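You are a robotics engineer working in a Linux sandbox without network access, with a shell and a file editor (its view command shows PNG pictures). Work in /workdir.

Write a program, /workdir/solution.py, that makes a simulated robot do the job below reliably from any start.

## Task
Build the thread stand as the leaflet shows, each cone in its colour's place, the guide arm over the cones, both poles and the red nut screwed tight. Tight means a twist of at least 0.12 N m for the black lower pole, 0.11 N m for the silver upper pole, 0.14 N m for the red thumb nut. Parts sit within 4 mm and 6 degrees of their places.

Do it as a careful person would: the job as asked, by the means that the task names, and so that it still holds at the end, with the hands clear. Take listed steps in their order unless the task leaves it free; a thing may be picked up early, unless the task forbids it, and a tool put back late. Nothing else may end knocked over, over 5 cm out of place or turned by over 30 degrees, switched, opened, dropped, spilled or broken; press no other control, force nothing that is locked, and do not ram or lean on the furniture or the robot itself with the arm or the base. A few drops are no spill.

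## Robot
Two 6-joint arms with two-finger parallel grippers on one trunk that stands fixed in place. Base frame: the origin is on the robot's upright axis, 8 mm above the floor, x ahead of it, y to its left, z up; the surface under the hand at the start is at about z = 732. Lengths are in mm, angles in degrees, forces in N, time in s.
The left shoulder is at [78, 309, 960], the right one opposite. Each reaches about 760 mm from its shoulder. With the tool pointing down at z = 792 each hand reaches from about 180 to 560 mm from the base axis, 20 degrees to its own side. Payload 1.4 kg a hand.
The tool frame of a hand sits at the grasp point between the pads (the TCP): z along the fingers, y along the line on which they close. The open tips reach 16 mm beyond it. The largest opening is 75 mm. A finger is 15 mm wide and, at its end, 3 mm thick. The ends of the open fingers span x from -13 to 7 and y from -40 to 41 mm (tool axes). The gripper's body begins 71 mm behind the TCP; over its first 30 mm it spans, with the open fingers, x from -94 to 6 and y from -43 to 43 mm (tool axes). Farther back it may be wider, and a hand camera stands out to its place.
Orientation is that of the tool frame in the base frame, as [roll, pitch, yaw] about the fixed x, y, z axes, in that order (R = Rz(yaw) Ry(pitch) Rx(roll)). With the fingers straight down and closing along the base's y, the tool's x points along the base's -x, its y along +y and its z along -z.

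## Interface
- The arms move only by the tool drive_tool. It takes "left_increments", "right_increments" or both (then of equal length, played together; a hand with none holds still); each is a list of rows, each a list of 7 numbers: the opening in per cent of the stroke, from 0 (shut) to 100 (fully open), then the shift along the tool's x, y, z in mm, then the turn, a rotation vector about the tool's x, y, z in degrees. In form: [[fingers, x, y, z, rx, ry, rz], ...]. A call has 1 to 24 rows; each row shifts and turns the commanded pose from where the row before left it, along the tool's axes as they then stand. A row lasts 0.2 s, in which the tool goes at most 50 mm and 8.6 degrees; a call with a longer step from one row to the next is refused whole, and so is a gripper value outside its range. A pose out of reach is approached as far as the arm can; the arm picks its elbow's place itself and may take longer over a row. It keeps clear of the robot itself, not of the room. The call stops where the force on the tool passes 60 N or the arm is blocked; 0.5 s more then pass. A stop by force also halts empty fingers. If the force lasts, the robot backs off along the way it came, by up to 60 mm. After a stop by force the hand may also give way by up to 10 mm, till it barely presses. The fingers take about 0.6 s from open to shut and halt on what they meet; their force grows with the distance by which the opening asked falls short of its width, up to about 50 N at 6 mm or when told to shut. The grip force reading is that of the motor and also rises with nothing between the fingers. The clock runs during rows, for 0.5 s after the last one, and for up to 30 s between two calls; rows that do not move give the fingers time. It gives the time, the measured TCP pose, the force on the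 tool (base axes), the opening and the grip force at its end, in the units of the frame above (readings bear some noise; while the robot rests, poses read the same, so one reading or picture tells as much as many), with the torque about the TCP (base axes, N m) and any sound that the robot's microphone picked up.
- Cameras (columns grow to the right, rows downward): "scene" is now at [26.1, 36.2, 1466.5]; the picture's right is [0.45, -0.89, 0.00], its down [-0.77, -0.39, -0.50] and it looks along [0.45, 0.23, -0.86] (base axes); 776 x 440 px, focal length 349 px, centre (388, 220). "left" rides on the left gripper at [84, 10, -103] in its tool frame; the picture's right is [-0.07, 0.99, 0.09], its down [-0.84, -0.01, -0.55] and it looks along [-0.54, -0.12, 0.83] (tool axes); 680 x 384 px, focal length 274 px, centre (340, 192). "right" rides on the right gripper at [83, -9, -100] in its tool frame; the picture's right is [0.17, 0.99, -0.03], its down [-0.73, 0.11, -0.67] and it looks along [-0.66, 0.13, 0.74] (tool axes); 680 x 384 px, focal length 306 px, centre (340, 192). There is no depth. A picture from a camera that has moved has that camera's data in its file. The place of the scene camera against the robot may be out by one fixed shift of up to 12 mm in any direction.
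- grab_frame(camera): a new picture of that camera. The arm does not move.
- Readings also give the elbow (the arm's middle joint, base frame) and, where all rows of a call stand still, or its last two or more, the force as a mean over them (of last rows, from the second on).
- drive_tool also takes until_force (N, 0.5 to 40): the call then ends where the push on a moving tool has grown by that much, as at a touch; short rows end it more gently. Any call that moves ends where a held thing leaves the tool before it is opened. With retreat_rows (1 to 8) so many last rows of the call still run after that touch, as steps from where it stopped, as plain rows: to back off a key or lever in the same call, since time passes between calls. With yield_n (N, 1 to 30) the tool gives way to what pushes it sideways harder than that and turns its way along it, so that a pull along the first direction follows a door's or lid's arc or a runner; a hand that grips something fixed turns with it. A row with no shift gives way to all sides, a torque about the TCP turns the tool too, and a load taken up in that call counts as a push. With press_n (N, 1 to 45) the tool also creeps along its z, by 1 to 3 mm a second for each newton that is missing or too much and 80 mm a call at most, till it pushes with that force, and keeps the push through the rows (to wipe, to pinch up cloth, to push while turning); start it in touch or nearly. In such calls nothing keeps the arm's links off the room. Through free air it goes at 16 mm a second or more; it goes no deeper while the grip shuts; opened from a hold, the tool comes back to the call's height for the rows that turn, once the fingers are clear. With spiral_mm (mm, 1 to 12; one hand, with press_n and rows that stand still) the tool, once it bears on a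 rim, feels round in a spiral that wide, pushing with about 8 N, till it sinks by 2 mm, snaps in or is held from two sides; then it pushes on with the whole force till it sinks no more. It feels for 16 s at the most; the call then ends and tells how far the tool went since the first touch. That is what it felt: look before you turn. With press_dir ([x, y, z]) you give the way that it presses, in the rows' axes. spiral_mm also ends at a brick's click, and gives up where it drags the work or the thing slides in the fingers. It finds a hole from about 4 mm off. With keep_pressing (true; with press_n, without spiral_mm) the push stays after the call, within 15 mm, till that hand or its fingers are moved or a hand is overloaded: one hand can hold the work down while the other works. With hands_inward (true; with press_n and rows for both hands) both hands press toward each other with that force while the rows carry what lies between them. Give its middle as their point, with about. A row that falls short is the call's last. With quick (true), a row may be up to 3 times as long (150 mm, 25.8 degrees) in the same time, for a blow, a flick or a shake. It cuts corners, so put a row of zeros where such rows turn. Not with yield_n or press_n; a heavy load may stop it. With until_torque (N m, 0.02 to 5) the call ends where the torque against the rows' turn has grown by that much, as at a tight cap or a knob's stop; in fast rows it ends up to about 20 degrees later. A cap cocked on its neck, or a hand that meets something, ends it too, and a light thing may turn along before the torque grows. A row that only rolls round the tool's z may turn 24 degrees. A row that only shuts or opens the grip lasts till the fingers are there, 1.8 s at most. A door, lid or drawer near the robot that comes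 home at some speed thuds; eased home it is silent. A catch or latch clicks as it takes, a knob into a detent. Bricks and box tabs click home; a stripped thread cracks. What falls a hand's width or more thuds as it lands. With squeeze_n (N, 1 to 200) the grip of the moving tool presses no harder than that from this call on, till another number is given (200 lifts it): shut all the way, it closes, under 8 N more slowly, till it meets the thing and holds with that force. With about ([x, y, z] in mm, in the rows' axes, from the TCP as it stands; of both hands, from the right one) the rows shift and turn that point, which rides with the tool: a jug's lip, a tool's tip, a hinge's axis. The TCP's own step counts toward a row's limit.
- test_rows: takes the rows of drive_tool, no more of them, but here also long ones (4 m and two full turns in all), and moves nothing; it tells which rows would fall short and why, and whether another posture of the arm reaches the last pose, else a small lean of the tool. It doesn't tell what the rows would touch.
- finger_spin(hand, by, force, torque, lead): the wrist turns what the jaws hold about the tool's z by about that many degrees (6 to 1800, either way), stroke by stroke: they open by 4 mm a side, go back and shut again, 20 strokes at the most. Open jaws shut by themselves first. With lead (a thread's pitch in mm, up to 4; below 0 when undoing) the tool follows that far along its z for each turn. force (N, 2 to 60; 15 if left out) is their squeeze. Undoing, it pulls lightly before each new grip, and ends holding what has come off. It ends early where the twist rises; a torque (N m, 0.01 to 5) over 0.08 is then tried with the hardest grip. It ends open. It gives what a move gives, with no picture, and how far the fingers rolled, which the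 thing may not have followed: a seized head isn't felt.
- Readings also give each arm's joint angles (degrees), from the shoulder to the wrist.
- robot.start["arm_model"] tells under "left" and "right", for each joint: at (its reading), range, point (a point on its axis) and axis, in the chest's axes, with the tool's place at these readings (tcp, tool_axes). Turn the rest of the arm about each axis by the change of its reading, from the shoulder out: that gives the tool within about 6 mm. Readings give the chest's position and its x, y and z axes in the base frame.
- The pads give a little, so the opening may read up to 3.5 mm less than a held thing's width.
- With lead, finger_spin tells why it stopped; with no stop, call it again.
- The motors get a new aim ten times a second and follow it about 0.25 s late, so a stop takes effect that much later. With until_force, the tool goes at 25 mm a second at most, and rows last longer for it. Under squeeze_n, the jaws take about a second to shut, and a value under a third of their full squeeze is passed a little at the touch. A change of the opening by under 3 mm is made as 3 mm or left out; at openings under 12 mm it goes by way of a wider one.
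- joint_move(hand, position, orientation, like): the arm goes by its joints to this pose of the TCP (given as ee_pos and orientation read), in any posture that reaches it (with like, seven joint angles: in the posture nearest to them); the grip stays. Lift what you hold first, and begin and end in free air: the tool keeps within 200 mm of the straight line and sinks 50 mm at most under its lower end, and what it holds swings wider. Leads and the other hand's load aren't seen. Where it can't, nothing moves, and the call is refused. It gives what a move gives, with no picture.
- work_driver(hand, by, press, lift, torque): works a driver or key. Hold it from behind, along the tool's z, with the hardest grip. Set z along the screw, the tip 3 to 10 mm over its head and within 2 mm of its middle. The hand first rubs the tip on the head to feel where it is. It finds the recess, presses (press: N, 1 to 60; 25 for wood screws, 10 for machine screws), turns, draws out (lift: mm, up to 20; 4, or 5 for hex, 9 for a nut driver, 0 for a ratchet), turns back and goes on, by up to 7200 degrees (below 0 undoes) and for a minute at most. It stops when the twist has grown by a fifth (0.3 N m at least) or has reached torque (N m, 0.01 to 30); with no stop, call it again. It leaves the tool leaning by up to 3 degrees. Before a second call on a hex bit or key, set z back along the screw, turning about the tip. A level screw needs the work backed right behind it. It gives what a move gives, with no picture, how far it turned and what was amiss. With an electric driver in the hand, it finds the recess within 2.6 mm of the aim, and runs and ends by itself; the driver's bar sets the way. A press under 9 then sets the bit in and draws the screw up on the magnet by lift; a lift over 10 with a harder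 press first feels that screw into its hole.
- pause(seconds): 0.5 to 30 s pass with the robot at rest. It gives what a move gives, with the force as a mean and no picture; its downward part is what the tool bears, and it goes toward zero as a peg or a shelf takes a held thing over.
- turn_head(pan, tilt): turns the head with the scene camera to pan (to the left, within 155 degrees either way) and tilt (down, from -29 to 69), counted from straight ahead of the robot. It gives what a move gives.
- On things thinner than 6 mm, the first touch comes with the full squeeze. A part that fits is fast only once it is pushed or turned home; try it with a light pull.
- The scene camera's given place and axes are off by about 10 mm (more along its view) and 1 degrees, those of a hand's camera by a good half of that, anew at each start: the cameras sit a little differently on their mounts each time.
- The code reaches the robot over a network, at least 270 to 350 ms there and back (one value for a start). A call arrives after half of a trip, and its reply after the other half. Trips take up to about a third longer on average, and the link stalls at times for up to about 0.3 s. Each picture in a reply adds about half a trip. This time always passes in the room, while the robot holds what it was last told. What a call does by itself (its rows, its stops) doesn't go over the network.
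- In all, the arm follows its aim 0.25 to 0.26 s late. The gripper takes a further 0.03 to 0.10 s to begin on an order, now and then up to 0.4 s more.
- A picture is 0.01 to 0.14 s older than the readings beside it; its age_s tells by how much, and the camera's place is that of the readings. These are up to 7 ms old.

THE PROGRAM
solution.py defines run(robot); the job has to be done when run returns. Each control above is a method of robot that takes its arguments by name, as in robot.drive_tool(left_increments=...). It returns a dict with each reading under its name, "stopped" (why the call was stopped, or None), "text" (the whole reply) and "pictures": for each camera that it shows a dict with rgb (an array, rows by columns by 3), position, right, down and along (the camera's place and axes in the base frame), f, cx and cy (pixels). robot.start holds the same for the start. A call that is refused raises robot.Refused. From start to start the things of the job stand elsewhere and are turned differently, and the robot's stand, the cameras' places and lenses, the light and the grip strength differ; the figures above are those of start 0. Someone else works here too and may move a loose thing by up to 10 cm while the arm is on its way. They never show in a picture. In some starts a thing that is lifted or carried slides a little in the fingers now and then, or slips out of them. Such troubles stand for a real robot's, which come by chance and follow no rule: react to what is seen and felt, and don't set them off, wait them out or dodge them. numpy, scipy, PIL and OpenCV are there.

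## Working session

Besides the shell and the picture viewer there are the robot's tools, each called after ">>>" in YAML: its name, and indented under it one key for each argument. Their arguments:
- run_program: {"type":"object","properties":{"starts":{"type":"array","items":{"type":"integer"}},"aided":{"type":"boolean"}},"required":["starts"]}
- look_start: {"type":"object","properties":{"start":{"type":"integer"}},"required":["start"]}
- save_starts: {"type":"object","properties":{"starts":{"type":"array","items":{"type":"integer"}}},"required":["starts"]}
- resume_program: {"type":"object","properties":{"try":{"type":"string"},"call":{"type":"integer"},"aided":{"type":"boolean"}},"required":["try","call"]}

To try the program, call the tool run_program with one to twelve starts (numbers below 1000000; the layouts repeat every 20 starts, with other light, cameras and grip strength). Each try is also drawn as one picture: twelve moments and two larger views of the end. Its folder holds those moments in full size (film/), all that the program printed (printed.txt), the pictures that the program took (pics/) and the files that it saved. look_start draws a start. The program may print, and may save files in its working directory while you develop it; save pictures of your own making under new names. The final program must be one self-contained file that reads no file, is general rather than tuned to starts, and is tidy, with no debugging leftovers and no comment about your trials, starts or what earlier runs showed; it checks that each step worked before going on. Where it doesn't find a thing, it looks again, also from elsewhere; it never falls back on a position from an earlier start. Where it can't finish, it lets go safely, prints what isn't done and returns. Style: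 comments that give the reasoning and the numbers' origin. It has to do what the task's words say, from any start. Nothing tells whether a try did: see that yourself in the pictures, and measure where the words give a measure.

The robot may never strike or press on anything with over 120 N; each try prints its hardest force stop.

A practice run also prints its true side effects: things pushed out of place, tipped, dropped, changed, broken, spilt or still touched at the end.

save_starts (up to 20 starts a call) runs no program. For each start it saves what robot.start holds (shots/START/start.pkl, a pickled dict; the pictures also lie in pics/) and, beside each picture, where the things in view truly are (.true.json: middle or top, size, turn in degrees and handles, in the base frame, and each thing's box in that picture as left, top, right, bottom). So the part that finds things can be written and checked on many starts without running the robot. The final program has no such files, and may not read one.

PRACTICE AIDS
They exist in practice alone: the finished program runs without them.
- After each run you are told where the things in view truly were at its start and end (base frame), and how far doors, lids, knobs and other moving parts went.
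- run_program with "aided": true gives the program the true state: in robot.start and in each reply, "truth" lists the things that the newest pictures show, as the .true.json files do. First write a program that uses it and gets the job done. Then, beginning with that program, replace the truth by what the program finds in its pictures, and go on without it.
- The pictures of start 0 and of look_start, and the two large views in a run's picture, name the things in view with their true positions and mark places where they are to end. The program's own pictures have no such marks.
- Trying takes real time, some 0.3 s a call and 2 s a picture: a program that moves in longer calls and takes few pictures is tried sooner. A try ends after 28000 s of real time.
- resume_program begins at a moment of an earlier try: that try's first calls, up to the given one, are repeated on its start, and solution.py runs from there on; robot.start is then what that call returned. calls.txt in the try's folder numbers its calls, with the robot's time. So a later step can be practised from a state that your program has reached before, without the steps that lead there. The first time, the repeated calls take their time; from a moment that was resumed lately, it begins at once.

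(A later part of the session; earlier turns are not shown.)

```bash
cd /workdir; wc -l src/*; cat src/h_plan.py
```

```text
   164 src/a_geom.py
   166 src/b_shapes.py
   310 src/c_kin.py
   313 src/d_world.py
   351 src/e_find.py
   224 src/f_motion.py
   139 src/g_look.py
   198 src/h_plan.py
   288 src/i_skills.py
   146 src/j_main.py
  2299 total


# ----------------------------------------------------------------------------
# Choosing grips. The stand is too far and too high for fingers that point straight
# down, so they lean forward. They always close level, across the part's axis.
# ----------------------------------------------------------------------------
class Grip:
    """How a kind of part is held. places: where on its axis the pads may take it, and how far
    behind their tips (low parts get the very tips); lift: what frees it from where it stands."""

    def __init__(self, places, width, squeeze, lift=30.0):
        self.places, self.width, self.squeeze, self.lift = places, width, squeeze, lift
        self.gap = min(STROKE, width + 18)


GRIPS = {
    "lower pole": Grip([(95, 11), (65, 11)], 16.5, 45), "upper pole": Grip([(70, 11), (45, 11)], 15.0, 45),
    "spindle": Grip([(60, 11), (85, 11)], 7.4, 50, lift=55), "dish": Grip([(7, 0)], 20.2, 40),
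    "centre": Grip([(12, 0), (20, 0), (20, 7)], 35.0, 30), "guide arm": Grip([(8, 0)], 20.6, 50),
    "nut": Grip([(6.5, 0), (13, 3.5)], 28.5, 20), "eyelet": Grip([(7.5, 0), (12.5, 3.5)], 13.8, 25),
    **{cone: Grip([(76, 9)], 46.0, 25) for cone in CONES},
}
YAWS = np.array(sorted(range(-100, 101, 10), key=abs))      # from the arm's own direction
BEST_PITCH = 36     # leaves the wrist mid-range over the stand and the camera a good view


def tool_at(point, yaw, pitch, bite, floor=0.0):
    """The tool pose that has a point between the pads, bite behind the tips, which stay off the floor.
    At the very tips it is the lower corner of a leaning pad that holds."""
    R = tool_turn(yaw, pitch)
    T = pose(R, point - R @ (0 if bite else pitch / 12, 0, 15 - bite))
    return shifted(T, Z * max(0.0, floor + 1.5 - apply(T, TIP_CORNERS)[:, 2].min()))


class Hold(NamedTuple):
    """A hand's place on a part; pitch counts from the part's axis, side from the guide arm's bar."""
    hand: str
    height: float
    bite: float
    pitch: float
    side: float = None

    def tool(self, thing, T, yaw, lean=0.0):
        """The tool pose with the part at T, its axis leaning by lean toward the hand's heading yaw."""
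        floor = (thing.shape.cloud @ T[2, :3]).min() * thing.scale() + T[2, 3]
        point = apply(T, (thing.axis + Z * self.height) * thing.scale())
        return tool_at(point, yaw, wrap(self.pitch - lean), self.bite, floor)


class Seat:
    """Where a part goes: its axis meets the point `at` of the thing `on`, and from there it sinks
    by depth, the last mm of that (thread) by being screwed."""

    def __init__(self, kind, on, at, depth, thread=0.0):
        self.kind, self.on, self.at = kind, on, at
        self.depth, self.free = depth * on.scale(), (depth - thread) * on.scale()

    def entry(self):
        return self.on.point(self.at)

    def pose(self, thing, sunk):
        """The pose of the part when it has sunk so far; it heads as the foot does."""
        R = self.on.root().pose()[:3, :3]
        return pose(R, self.entry() - Z * sunk - R @ thing.axis * thing.scale())


def backed_off(T):
    """Where the hand waits before it takes a part and after it has let go."""
    return shifted(T, Z * 12 - 45 * T[:3, 2])


def access_cost(room, T, gap, lift, limit=np.inf):
    """How awkward it is to reach a tool pose from behind and to go straight up from it; inf if it can't be
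    done or is above limit. A stretched arm strays, so a straight elbow counts."""
    arm, poses = room.arm, [backed_off(T), T, shifted(T, Z * lift)]
    cost = abs(wrap(yaw_of(T) - heading(T[:3, 3] - arm.root))) / 4
    q = arm.solve(T) if cost < limit else None
    if joint_room(q) < 0:
        return np.inf
    least = min(joint_room(q), *(joint_room(arm.solve(P)) for P in poses[::2]))
    cost += 1.2 * max(0, 15 - least) + 0.6 * max(0, 60 - q[2])
    clear = room.around(q, gap, 20) if least >= 0 and cost < limit else 0
    if clear > 3.5 and cost + 3 * (20 - clear) < limit:
        clear = room.along(poses, gap, clear)
    return cost + 3 * (20 - clear) if clear > 3.5 else np.inf


def fits_hand(world, hand, thing, T, tool):
    """Whether the part at T stays clear of the palm and the camera."""
    P = apply(T, thing.shape.cloud * thing.scale())
    return all(shape.distance(apply(inv(B), P)).min() > 5 for shape, B, _ in world.hand_bodies(hand, tool, 0)[2:])


def on_its_side(T):
    return 15 < tilt_of(T) < 165


def stances(T, root):
    """(yaw, lean): the headings from which level jaws can take a part at T, and how far it leans that way."""
    if on_its_side(T):
        return [(heading(T[:3, 2]), tilt_of(T)), (heading(T[:3, 2]) + 180, -tilt_of(T))]
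    spin = heading(T[:3, 0])
    return [(spin + np.round(heading(T[:3, 3] - root) - spin, -1) + yaw, 180.0 * (T[2, 2] < 0)) for yaw in YAWS]


class Stop:
    """A pose in which a part rests, with (cost, yaw, lean) for each Hold that a hand can have on it there."""

    def __init__(self, world, thing, T, lift, only=None):
        self.pose, self.ways, grip = T, {}, GRIPS[thing.kind]
        for hand in (hand for hand in HANDS if norm(level(T[:3, 3] - ROOTS[hand])) < 820):
            room = Room(world, hand, [thing], close_work=True)
            for (yaw, lean), place, pitch in itertools.product(stances(T, ROOTS[hand]), grip.places,
                                                               range(-180, 180, 6)):
                side = round(yaw - heading(T[:3, 0])) % 360 if thing.kind == "guide arm" else None
                hold = Hold(hand, *place, pitch, side)
                if -45 < wrap(pitch - lean) < 85 and (hold.bite or not lean) and (only is None or hold in only):
                    extra = 4 * grip.places.index(place) + abs(pitch - BEST_PITCH) / 4 * (not lean)
                    tool, limit = hold.tool(thing, T, yaw, lean), self.ways.get(hold, [np.inf])[0] - extra
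                    cost = access_cost(room, tool, grip.gap, lift, limit)
                    if cost < limit and fits_hand(world, hand, thing, T, tool):
                        self.ways[hold] = cost + extra, yaw, lean


class Carry(NamedTuple):
    cost: float
    hold: Hold
    source: Stop
    target: Stop


def easiest_carry(source, target):
    costs = {hold: way[0] + target.ways[hold][0] for hold, way in source.ways.items() if hold in target.ways}
    hold = min(costs, key=costs.get, default=None)
    return Carry(costs.get(hold, np.inf), hold, source, target)


def free_spots(world, thing):
    """Roomy places on the table: between the arms, and close in front of each, where its wrist turns farthest."""
    taken = np.vstack([t.point(t.shape.cloud[::4]) for t in world.things if t is not thing])
    spots = np.array([(x, y, world.table_z()) for x in range(250, 600, 20) for y in range(-400, 620, 20)
                      if within_reach(world, (x, y), 35 + thing.shape.radius)])
    room = np.array([norm(level(taken - spot), axis=1).min() for spot in spots]) - thing.shape.radius
    best = {np.argmax(np.minimum(room, 70) - 0.35 * norm(level(spots - (*wish, 0)), axis=1) - 999 * (room < 15))
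            for wish in ((380, 0), (300, 0), (470, 0), (320, 300), (320, -300))}
    return [spots[i] for i in best if room[i] >= 15]


def table_stops(world, thing, fallen, only=None):
    """Stops on the bare table. A fallen part is turned upright by way of lying with its top away from the arm."""
    stops = []
    for spot in free_spots(world, thing):
        away = heading(spot - ROOTS["left" if spot[1] > 0 else "right"])
        turns = [turn(Z * (away + spin)) for spin in ((0, -90, 90, 180) if thing.kind == "guide arm" else (0,))]
        turns *= thing.kind != "spindle"
        if (fallen or not turns) and thing.kind in FALLEN_TILTS:
            turns += [turn(Z * (away + spin)) @ turn(Y * FALLEN_TILTS[thing.kind][-1]) for spin in (0, 180)]
            turns += [turn(X * 180)] * int(tilt_of(thing.pose()) > 165)
        for R in turns:
            stops.append(Stop(world, thing, shifted(resting_pose(thing.kind, R, thing.scale()), spot), 30, only))
    return stops


def plan_carry(world, thing, goal, detours=True):
    """The first Carry on the easiest way to a goal Stop, with the cost of the whole way (inf if there is none).
    Where no one hold suits both ends, the part is set down on the table and taken anew."""
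    source = Stop(world, thing, thing.pose(), GRIPS[thing.kind].lift)
    direct = easiest_carry(source, goal)
    least = sum(min((way[0] for way in stop.ways.values()), default=np.inf) for stop in (source, goal))
    detour = 90 if "pole" in thing.kind else 40     # a pole left standing by itself may topple
    if not detours or direct.cost <= least + detour:
        return direct
    stops = table_stops(world, thing, tilt_of(thing.pose()) > 15)
    best = {stop: easiest_carry(stop, goal) for stop in [source, *stops]}
    for _, a, b in itertools.product(range(3), best, stops):
        first = easiest_carry(a, b)
        if first.cost + detour + best[b].cost < best[a].cost:
            best[a] = first._replace(cost=first.cost + detour + best[b].cost)
    return best[source]


def plan_strokes(world, thing):
    """(Hold, first yaw, last yaw) of the widest clockwise stroke on a part that is screwed."""
    grip, T, best = GRIPS[thing.kind], thing.pose(), (-np.inf, None)
    for hand in HANDS:
        room = Room(world, hand, [thing], close_work=True)
        for pitch, place in itertools.product(range(0, 85, 6), grip.places):
            hold, run = Hold(hand, *place, pitch), []
            for yaw in heading(T[:3, 3] - room.arm.root) + np.arange(-60, 61, 10):
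                tool = hold.tool(thing, shifted(T, -Z * 4), yaw)      # it sinks as it is screwed
                q = room.arm.solve(tool)
                free = (joint_room(q) > 5 and room.around(q, grip.gap, 12) > 10
                        and fits_hand(world, hand, thing, T, tool) and joint_room(room.arm.solve(backed_off(tool))) > 0)
                run = run + [(yaw, q[2])] if free else []
                merit = len(run) - abs(pitch - BEST_PITCH) / 20 - max(0, 60 - min([60] + [e for _, e in run])) / 10
                if len(run) > 2 and merit > best[0]:
                    best = merit, (hold, run[-1][0], run[0][0])
    return best[1]
```

```bash
cd /workdir; cat src/i_skills.py
```

```text
# ----------------------------------------------------------------------------
# Taking, setting down, inserting and screwing.
# ----------------------------------------------------------------------------
def check_hold(rig, hand):
    """The pads give, so the opening reads up to 3.5 mm less than the part's width."""
    thing = rig.world.held(hand)
    if thing and rig.arms[hand].gap < GRIPS[thing.kind].width * 0.8 - 3.5:
        rig.world.forget(thing)
        raise Trouble("the %s slipped out of the fingers" % thing.kind)


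def reach_for(rig, hand, thing, tool):
    """Bring the open fingers round a part, looking at it on the way. tool() is the pose for it."""
    world, gap, planned = rig.world, GRIPS[thing.kind].gap, tool()
    rig.park(OTHER[hand])
    rig.fingers(hand, gap)
    if not thing.built:
        look_at(rig, hand, thing, 30, 260)
    for attempt in range(4):
        if thing not in world.things or apart(planned, tool())[0] > 20:
            raise Trouble("the %s is no longer where it was" % thing.kind)
        aim = backed_off(tool())
        rig.go(hand, aim)
        view = rig.look(hand)
        if thing not in view.found and not attempt:
            if not confirm(rig, hand, thing) and thing in world.things and not thing.built:
                world.forget(thing)
        elif thing in world.things and apart(aim, backed_off(tool()))[0] < 4:
            break
    if thing not in world.things or Room(world, hand, [thing], True).along([backed_off(tool()), tool()], gap) < 1:
        raise Trouble("the way to the %s isn't free" % thing.kind)
    if rig.line(hand, between(backed_off(tool()), tool(), 0.3), tool(), step=8):
        raise Trouble("the hand met something beside the %s" % thing.kind)
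    rig.look(hand)
    if thing not in world.things:
        raise Trouble("the %s is no longer where it was" % thing.kind)
    rig.settle(hand, tool())


def take(rig, thing, carry):
    hold, grip = carry.hold, GRIPS[thing.kind]
    hand, arm, yaw = hold.hand, rig.arms[hold.hand], carry.source.ways[hold][1]

    def tool():
        stance = min(stances(thing.pose(), arm.root), key=lambda stance: abs(wrap(stance[0] - yaw)))
        return hold.tool(thing, thing.pose(), *stance)

    reach_for(rig, hand, thing, tool)
    rig.fingers(hand, 0, squeeze_n=grip.squeeze)
    # The pads centre the part between them.
    local = inv(arm.pose()) @ thing.pose()
    local[1, 3] -= apply(local, (thing.axis + Z * hold.height) * thing.scale())[1]
    thing.put(arm, local, np.zeros(6))
    thing.loosen(thing.doubt(Z * 8, (0.5, 0.2, 0.5), (0.6, 1.0, 0.6)))
    rig.holds[hand] = hold
    check_hold(rig, hand)
    stopped = rig.line(hand, shifted(arm.pose(), Z * grip.lift), step=7)
    check_hold(rig, hand)
    if stopped:
        raise Trouble("the %s doesn't come free" % thing.kind)


def over(thing, T, yaw, lean=0.0):
    """The tool pose that brings a held part to T. A round part may head any way, so the hand heads to yaw."""
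    local = thing.relative()
    axis = local[:3, 2]
    across = unit(Y - axis * axis[1])
    R = turn(Z * yaw) @ turn(Y * lean) @ np.array([np.cross(across, axis), across, axis])
    if thing.kind == "guide arm":
        R = turn(Z * (heading(T[:3, 0]) - heading(R @ local[:3, 0]))) @ R
    mouth = thing.axis * thing.scale()
    return pose(R, apply(T, mouth) - R @ apply(local, mouth))


def let_go(rig, hand, parent, T):
    """Open the fingers and draw back; the part stays on parent, about at T."""
    thing = rig.world.held(hand)
    rig.relax(hand)
    rig.fingers(hand, GRIPS[thing.kind].gap)
    thing.put(parent, inv(parent.pose()) @ T, lying(0, thing.kind in CARRIERS or on_its_side(T)))
    thing.loosen(thing.leeway())
    withdraw(rig, hand)


def withdraw(rig, hand):
    rig.line(hand, backed_off(rig.arms[hand].pose()), step=8)


def set_down(rig, hand, stop):
    """Put the held part on the table."""
    world, thing = rig.world, rig.world.held(hand)

    def aim(up):
        T = over(thing, stop.pose, *stop.ways[rig.holds[hand]][1:])
        lowest = apply(T, [*apply(thing.relative(), thing.shape.cloud * thing.scale()), *TIP_CORNERS])[:, 2].min()
        return shifted(T, Z * (world.table_z() + up - lowest))

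    rig.go(hand, aim(25))
    rig.look(hand)
    rig.line(hand, aim(5), step=6)
    rig.settle(hand, aim(4), 1.5)
    rig.line(hand, aim(-2.5), step=2, touching=True)
    check_hold(rig, hand)
    let_go(rig, hand, world.table, stop.pose)
    rig.look(hand)


def insert(rig, hand, seat, yaw):
    """Line the held part up over its seat, and lower it until it rests there."""
    world, arm, thing = rig.world, rig.arms[hand], rig.world.held(hand)

    def aim(sunk, aside=0.0):
        return shifted(over(thing, seat.pose(thing, sunk), yaw), aside)

    def sunk():
        return (seat.entry() - thing.point(thing.axis))[2]

    def lower(to, aside, step):
        rig.line(hand, aim(to, aside), step=step, touching=True, until_force=16)
        trace(rig, hand, "lower %.0f" % to, thing, seat)

    def across(y, p, d):
        return abs(abs(wrap(y - yaw)) - 90) / 2 + abs(p - 25) / 2 + d / 4

    rig.go(hand, aim(-18))
    if seat.on.kind == "spindle":
        seat.on.loosen(0.5 * seat.on.leeway()[:, 3:])       # it rocks in its hole
    # The hand's own camera can't tell how far out the part is; the other one, from the side, can.
    way = [body for T in (aim(seat.free), aim(seat.free / 2), backed_off(aim(seat.free)))
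           for body in world.arm_bodies(hand, arm.solve(T), STROKE)]
    cameras = [hand]
    if thing.kind not in CONES and watch(rig, OTHER[hand], seat.entry() + Z * 2, across, way):
        cameras.append(OTHER[hand])
    for attempt in range(7):
        check_hold(rig, hand)
        seen = [t for camera in cameras for t in rig.look(camera).found]
        if seat.on not in seen and seat.on.kind in CARRIERS:
            raise Trouble("the %s isn't where it was" % seat.on.kind)
        # Later tries go round the first aim, in case the pictures are a little off.
        aside = 0.55 * np.sqrt(max(attempt - 1, 0)) * turn(Z * (yaw + 137.5 * attempt)) @ X
        rig.line(hand, aim(-5, aside), step=5, until_force=16)
        rig.look(hand)
        rig.settle(hand, aim(-3, aside), 0.6)
        trace(rig, hand, "hover", thing, seat)
        # A part that is caught on the rim seems to sink by up to 3 mm, as the arm bends.
        lower(min(seat.free + 3, 6.5), aside, 2)
        if seat.free > 5 and sunk() > 3.8:
            # It follows a leaning spindle, which is where it should be at the bottom.
            aside = level(seat.on.point(seat.at - Z * seat.free) - seat.entry())
            if seat.free > 25:
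                lower(seat.free - 12, aside, 5)
                rig.aims.pop(hand, None)        # what it lacks here is sag, not pressure
            lower(seat.free + 3.5, aside, 3)
        rig.relax(hand)
        check_hold(rig, hand)
        rig.look(hand)
        trace(rig, hand, "rest", thing, seat)
        if -min(3.0, 0.45 * seat.free) < sunk() - seat.free < 2.5 + 0.1 * seat.free:
            return
        rig.line(hand, shifted(arm.pose(), Z * (max(sunk(), 0) + 9)), step=5)
    raise Trouble("the %s doesn't find its seat" % thing.kind)


def leave(rig, hand, seat):
    """Let go of a part in its seat, and see that it stays there."""
    world, thing = rig.world, rig.world.held(hand)
    T = seat.pose(thing, seat.free)
    thing.built = True
    let_go(rig, hand, seat.on.root(), T)
    seen = thing in rig.look(hand).found
    trace(rig, hand, "left", thing, seat)
    if seat.free > 10:      # it went down so far on its pin that it can't have come off
        return
    if not seen and not confirm(rig, hand, thing):
        world.forget(thing)
        raise Trouble("the %s doesn't show in its seat" % thing.kind)
    if norm(thing.pose()[:3, 3] - T[:3, 3]) > 2.8:
        thing.built = False
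        raise Trouble("the %s sits beside its seat" % thing.kind)


def twist(rig, hand, thing, by, down=0.0, **options):
    """Turn the hand clockwise about a part's axis. Returns the torque against it at the end, in N m."""
    T, about, count = shifted(rig.arms[hand].pose(), -Z * down), thing.pose()[:3, 3], int(abs(by) / 7) + 1
    rig.line(hand, *[turned(T, -Z * by * (i + 1) / count, about) for i in range(count)], touching=down > 0, **options)
    lever = rig.arms[hand].pose()[:3, 3] - about
    return rig.reply[hand + "_ft_torque"][2] + np.cross(lever / 1000, rig.reply[hand + "_force"])[2]


LEAD = 1.25         # mm a turn: the studs are M8
TIGHT = 0.2         # N m beyond the arm's friction: the task's 0.11 to 0.14, and room for the reading's error


def screw(rig, thing, seat):
    """Turn a part that sits on its thread until it is down and tight."""
    grip, strokes = GRIPS[thing.kind], plan_strokes(rig.world, thing)
    if strokes is None:
        raise Trouble("no hand can turn the %s" % thing.kind)
    hold, first, last = strokes
    hand, arm, friction = hold.hand, rig.arms[hold.hand], [0.08]
    debug("strokes", strokes)

    def tool():
        return hold.tool(thing, thing.pose(), first)

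    def left_to_go():
        return seat.depth - (seat.entry() - thing.pose()[:3, 3])[2]

    def regrip(sunk):
        rig.relax(hand)
        rig.fingers(hand, grip.width + 13)
        twist(rig, hand, thing, wrap(yaw_of(arm.pose()) - first))
        thing.local = shifted(thing.local, -Z * np.clip(left_to_go(), 0, sunk))
        thing.loosen(lying(0, height=0.3))
        rig.look(hand)
        rig.settle(hand, tool(), 1.2)
        if rig.fingers(hand, 0, squeeze_n=grip.squeeze) < 0.8 * grip.width - 3.5:
            raise Trouble("the %s isn't between the fingers" % thing.kind)

    reach_for(rig, hand, thing, tool)
    rig.fingers(hand, 0, squeeze_n=grip.squeeze)
    lead, idle = LEAD * (first - last) / 360, 0
    for stroke in range(int((left_to_go() + 3) / lead)):
        # A light push lets the thread take.
        torque = twist(rig, hand, thing, first - last, 3.0 * (stroke < 2), until_torque=0.25)
        stalled = rig.reply["stopped"] or torque > np.median(friction) + TIGHT
        debug(" stroke", stroke, "%.2f %.1f" % (torque, left_to_go()), thing.match, rig.reply["stopped"])
        idle += left_to_go() < 0.1
        if not stalled and left_to_go() > 1:
            friction.append(torque)
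        regrip(lead)
        if (stalled or idle > 2) and left_to_go() < 2:
            # A stop on torque lets the arm spring back, which can undo the thread. So end with
            # small steps that only go forward; the pads slip before anything can strip.
            twists = []
            while len(twists) < 8 and (len(twists) < 2 or min(twists[-2:]) < 1.4 * TIGHT):
                twists.append(twist(rig, hand, thing, 5) - np.median(friction))
            debug(" final", np.array(twists), left_to_go())
            if sorted(twists[-4:])[-2] > TIGHT:
                rig.fingers(hand, grip.gap)
                withdraw(rig, hand)
                thing.put(thing.parent, inv(thing.parent.pose()) @ seat.pose(thing, seat.depth), lying(0.2, 0, 0.3, 0.2))
                return
            regrip(0)
    raise Trouble("the %s doesn't get tight" % thing.kind)


def skew(guide):
    """How far the guide arm's bar is turned from the row of cones."""
    return wrap(heading(guide.relative()[:3, 0]))


def square(rig, guide):
    """The guide arm swings freely until the nut is tight. If it stands askew, shut the fingers
    lightly where its bar or its spoke should be. At its ends, a degree makes 2 mm."""
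    world = rig.world
    hand = min(HANDS, key=lambda hand: norm(guide.pose()[:3, 3] - ROOTS[hand]))
    for _ in range(4):
        rig.park(OTHER[hand])
        guide.loosen(guide.leeway()[:, 5:])
        guide.steady = False
        if not confirm(rig, hand, guide):
            guide.loosen(4 * guide.leeway()[:, 5:])
            raise Trouble("the guide arm doesn't show over the cones")
        debug(" skew", skew(guide))
        if abs(skew(guide)) < 1.2:
            return
        T = turned(guide.pose(), -Z * np.clip(skew(guide), -15, 15), guide.point(guide.axis))
        rooms = {hand: Room(world, hand, close_work=True) for hand in HANDS}
        pinches = [(hand, tool_at(apply(T, at), heading(T[:3, 0]) + spin + back, pitch, 6))
                   for at, spin in (((0, -8, 2), 90), ((-70, -36.8, 2), 0), ((70, -36.8, 2), 0))
                   for hand, back, pitch in itertools.product(HANDS, (0, 180), (24, 36, 48))]
        costs = [access_cost(rooms[hand], tool, STROKE, 10) for hand, tool in pinches]
        if min(costs) == np.inf:
            break
        hand, tool = pinches[np.argmin(costs)]
        rig.park(OTHER[hand])
        rig.fingers(hand, STROKE)
        rig.go(hand, backed_off(tool))
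        rig.line(hand, tool, step=8)
        rig.settle(hand, tool, 0.5)
        for opening in (55, 40, 28, 0, 45):
            rig.fingers(hand, opening, squeeze_n=6)
        withdraw(rig, hand)
    if abs(skew(guide)) > 3:
        raise Trouble("the guide arm stays askew")
```

```bash
cd /workdir; cat src/j_main.py; cat f.sh; cat build.sh; cat full.py
```

```text
# ----------------------------------------------------------------------------
# The job.
# ----------------------------------------------------------------------------
def clear_hands(rig):
    """Get both arms free of the work, put down what they still hold, and park them."""
    world = rig.world
    for hand in sorted(HANDS, key=lambda hand: world.held(hand) is not None):
        arm = rig.arms[hand]
        with suppress(Trouble):
            check_hold(rig, hand)
        rig.relax(hand)
        thing = world.held(hand)
        if thing is None and rig.opening[hand] == 0:
            rig.fingers(hand, min(STROKE, arm.gap + 15))
        room, T = Room(world, hand), arm.pose()
        if room.around(arm.q) < 10:
            ways = [shifted(T, Z * up) for up in (30, 60, 110)] + [backed_off(T)] * (thing is None)
            with suppress(Trouble):
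                rig.line(hand, max(ways, key=lambda way: room.along([between(T, way, 0.8), way], enough=20)), step=8)
        if thing:
            stops = table_stops(world, thing, False, [rig.holds[hand]])
            stop = min(stops, key=lambda stop: min(stop.ways.values(), default=(np.inf,))[0], default=None)
            if stop and stop.ways:
                set_down(rig, hand, stop)
        rig.park(hand)


def persist(rig, step, *arguments, tries=8):
    """Do a step; after trouble, get clear, look again and repeat it."""
    for left in reversed(range(tries)):
        try:
            return step(rig, *arguments)
        except Trouble as trouble:
            if not left:
                raise
            print("Trying again:", trouble)
            with suppress(Trouble):
                clear_hands(rig)
            overlook(rig)


def unload(rig, guide):
    """Move what lies on the guide arm to the table."""
    world = rig.world
    for thing in [t for t in world.things if t.parent is world.table and t.kind in GRIPS and t is not guide]:
        if guide.shape.distance(apply(inv(guide.pose()), thing.point(thing.shape.cloud))).min() < 2:
            source = Stop(world, thing, thing.pose(), 30)
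            carry = min((easiest_carry(source, stop) for stop in table_stops(world, thing, tilt_of(thing.pose()) > 15)),
                        key=lambda carry: carry.cost)
            if carry.hold is None:
                raise Trouble("the %s on the guide arm is out of reach" % thing.kind)
            take(rig, thing, carry)
            set_down(rig, carry.hold.hand, carry.target)


def fit_part(rig, seat):
    """Bring a loose part of the right kind to a seat. Returns it."""
    world, kind = rig.world, seat.kind
    overlook(rig)
    for _ in range(6):
        if not look_for(rig, kind, 1 + sum(t.built for t in world.all(kind))):
            raise Trouble("no loose %s can be found" % kind)
        loose = [t for t in world.all(kind) if not t.built]
        if kind == "guide arm":
            unload(rig, loose[0])
        goal = Stop(world, loose[0], seat.pose(loose[0], seat.free), seat.free + 18)
        hand = next((hand for hand in HANDS if world.held(hand) in loose), None)
        if hand is None:
            loose.sort(key=lambda thing: plan_carry(world, thing, goal, False).cost if len(loose) > 1 else 0)
            plans = ((thing, plan_carry(world, thing, goal)) for thing in loose)
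            thing, carry = next(((thing, carry) for thing, carry in plans if carry.cost < np.inf), (None, None))
            if carry is None:
                raise Trouble("no hand can bring a %s to its seat" % kind)
            debug(kind, thing.pose()[:3, 3], "%.0f" % carry.cost, carry.hold, carry.target is goal or carry.target.pose[:3, 2:].T)
            hand = carry.hold.hand
            take(rig, thing, carry)
            if carry.target is not goal:
                set_down(rig, hand, carry.target)
                continue
        if rig.holds[hand] not in goal.ways:
            raise Trouble("the seat of the %s is out of reach" % kind)
        thing = world.held(hand)
        insert(rig, hand, seat, goal.ways[rig.holds[hand]][1])
        leave(rig, hand, seat)
        return thing
    raise Trouble("the %s doesn't get to its seat" % kind)


def fit_row(rig, seats):
    """Fill three seats, the farthest first, so that no hand has to reach over a finished one."""
    far = sorted(seats, key=lambda seat: -min(norm(seat.entry() - root) for root in ROOTS.values()))
    parts = {seat: persist(rig, fit_part, seat) for seat in far}
    return [parts[seat] for seat in seats]


def on_spindles(kinds, spindles, rest):
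    """Seats on the spindles for parts that come to rest so high over the foot's underside."""
    return [Seat(kind, spindle, Z * SPINDLE_LENGTH, SPINDLE_LENGTH + SPINDLE_REST - rest)
            for kind, spindle in zip(kinds, spindles)]


STEPS = ("finding the kit", "the lower pole", "the spindles", "the dishes", "the centres", "the cones",
         "the upper pole", "the guide arm", "the nut", "the eyelets")


def build(rig):
    """The leaflet's steps in its order; yields after each of STEPS."""
    cones = survey(rig)
    foot = rig.world.one("foot")
    yield
    seat = Seat("lower pole", foot, (*FOOT_STUD, STUD_TOP), *THREADS["lower pole"])
    lower = persist(rig, fit_part, seat)
    persist(rig, screw, lower, seat, tries=3)
    yield
    spindles = fit_row(rig, [Seat("spindle", foot, (*at, FOOT_TOP), FOOT_TOP - SPINDLE_REST) for at in FOOT_HOLES])
    yield
    for kinds, rest in ((["dish"] * 3, FOOT_TOP), (["centre"] * 3, CENTRE_REST), (cones, CONE_REST)):
        fit_row(rig, on_spindles(kinds, spindles, rest))
        yield
    seat = Seat("upper pole", lower, Z * LOWER_TOP, *THREADS["upper pole"])
    upper = persist(rig, fit_part, seat)
    persist(rig, screw, upper, seat, tries=3)
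    yield
    guide = persist(rig, fit_part, Seat("guide arm", upper, Z * UPPER_TOP, UPPER_TOP - UPPER_SHOULDER))
    yield
    seat = Seat("nut", upper, Z * UPPER_TOP, *THREADS["nut"])
    nut = persist(rig, fit_part, seat)
    persist(rig, square, guide, tries=3)
    persist(rig, screw, nut, seat, tries=3)
    yield
    fit_row(rig, [Seat("eyelet", guide, (*at, GUIDE_TOP), EYELET_STEM) for at in GUIDE_HOLES])
    yield


def run(robot):
    rig, done = Rig(robot), 0
    try:
        for _ in build(rig):
            done += 1
        print("The thread stand is built.")
    except Trouble as trouble:
        print("Stopped because %s. Not done: %s." % (trouble, ", ".join(STEPS[done:])))
    with suppress(Trouble):
        clear_hands(rig)
#!/bin/bash
# f.sh [args of full.go]
cd /workdir; cat src/[a-y]_*.py > core.py; echo "import sys; sys.path.insert(0,'/workdir')
import full
def run(robot): full.go(robot,$1)" > solution.py; python3 -c "import full"; python3 -m pyflakes core.py 2>/dev/null | grep -v "'trace'\|'debug'"
#!/bin/bash
# build.sh [extra files appended for practice]
cd /workdir; cat src/[a-y]_*.py > core.py; cat core.py "$@" > solution.py; python3 -c "import ast;ast.parse(open('solution.py').read())"
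"""practice wrapper round core.build: log, overlays, checkpoints"""
import sys; sys.path.insert(0,'/workdir')
from dv import *
from rec import Rec
import core,traceback,builtins
S={}
def debug(*a):
    print(S['rig'].robot.n,*a,file=S['f'],flush=True)
def trace(rig,h,tag,thing,seat):
    r=rig.reply;extra=[l for l in r['text'].split('\n') if not l.startswith(('left','right','chest','head','t:')) and l.strip()]
    debug('  ',tag,turn(-Z*yaw_of(rig.arms[h].pose()))@(thing.point(thing.axis)-seat.entry()),'m %.2f'%(thing.match or 0),'F',r[h+'_force'],r[h+'_finger_gap'])
core.trace=trace;core.debug=debug;core.print=lambda *a:debug('!!',*a)
_ku=core.keep_up
def ku(w,v):
    before=list(w.things);f=_ku(w,v)
    if S:
        cv2.imwrite(f"d/o{S['rig'].robot.n:04d}.jpg",overlay(w,v),[1,88])
        gone=[(t.kind,t.pose()[:2,3].round().tolist()) for t in before if t not in w.things]
        if gone or not f: debug('forgot',gone,'found',len(f))
    return f
core.keep_up=ku
_rf=core.refit
def rf(w,v,t):
    A=t.pose();m=t.support;ok=_rf(w,v,t)
    if ok and S and (t.parent is not w.table or apart(A,t.pose())[0]>4): debug('refit',t.kind,'%.1f mm %.1f deg'%apart(A,t.pose()),'%.2f>%.2f'%(m,t.support))
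    return ok
core.refit=rf
_call=Rig.call
def call(self,c,**k):
    s=_call(self,c,**k);extra=[l for l in self.reply['text'].split('\n') if not l.startswith(('left','right','chest','head','t:')) and l.strip()]
    if extra: debug('  >',' | '.join(extra)[:160])
    return s
Rig.call=call
def ck(name):
    rig=S['rig'];robot=rig.robot;rig.robot=None;pickle.dump((robot.n,rig,S['res']),open(f'd/ck_{robot.n}.pkl','wb'));rig.robot=robot
    debug('== done',name,'t=%.0f'%rig.reply['t'],'real %.0f cpu %.0f'%(time.time()-S['t0'],time.process_time()))
class Enough(Exception): pass
def memo(f):
    def g(rig,*a,**k):
        i=S['i'];S['i']+=1
        if i<len(S['res']): return S['res'][i]
        if i>=S['upto']: raise Enough
        r=f(rig,*a,**k);S['res'].append(r)
        if i==0: debug(r,[(k,len(rig.world.all(k))) for k in KIT if len(rig.world.all(k))!=KIT[k]],'foot',rig.world.one('foot').pose()[:3,3],'size',rig.world.belief.x[rig.world.size])
        ck('%d %s'%(i,' '.join(getattr(x,'__name__',None) or x.kind for x in a[:2])));return r
    return g
core.persist=memo(core.persist);core.survey=memo(core.survey)
def start(robot,path=None,upto=99):
    if path:
        n,rig,res=pickle.load(open(path,'rb'));rig.robot=Rec(robot,n)
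        for t in rig.world.things: t.shape=SHAPES[t.kind]
    else: rig=Rig(Rec(robot));res=[]
    S.update(rig=rig,res=res,i=0,f=open('d/out.txt','w'),t0=time.time(),upto=upto);return rig
def go(robot,path=None,upto=99):
    rig=start(robot,path,upto)
    try:
        for _ in build(rig): pass
        debug('BUILT');print('built')
    except Enough: pass
    except Exception as e: debug('FAILED',traceback.format_exc()[-900:]);print('failed',S['i'],repr(e)[:150])
    try: clear_hands(rig);overlook(rig)
    except Exception as e: debug('END',repr(e))
    ck('end')
```

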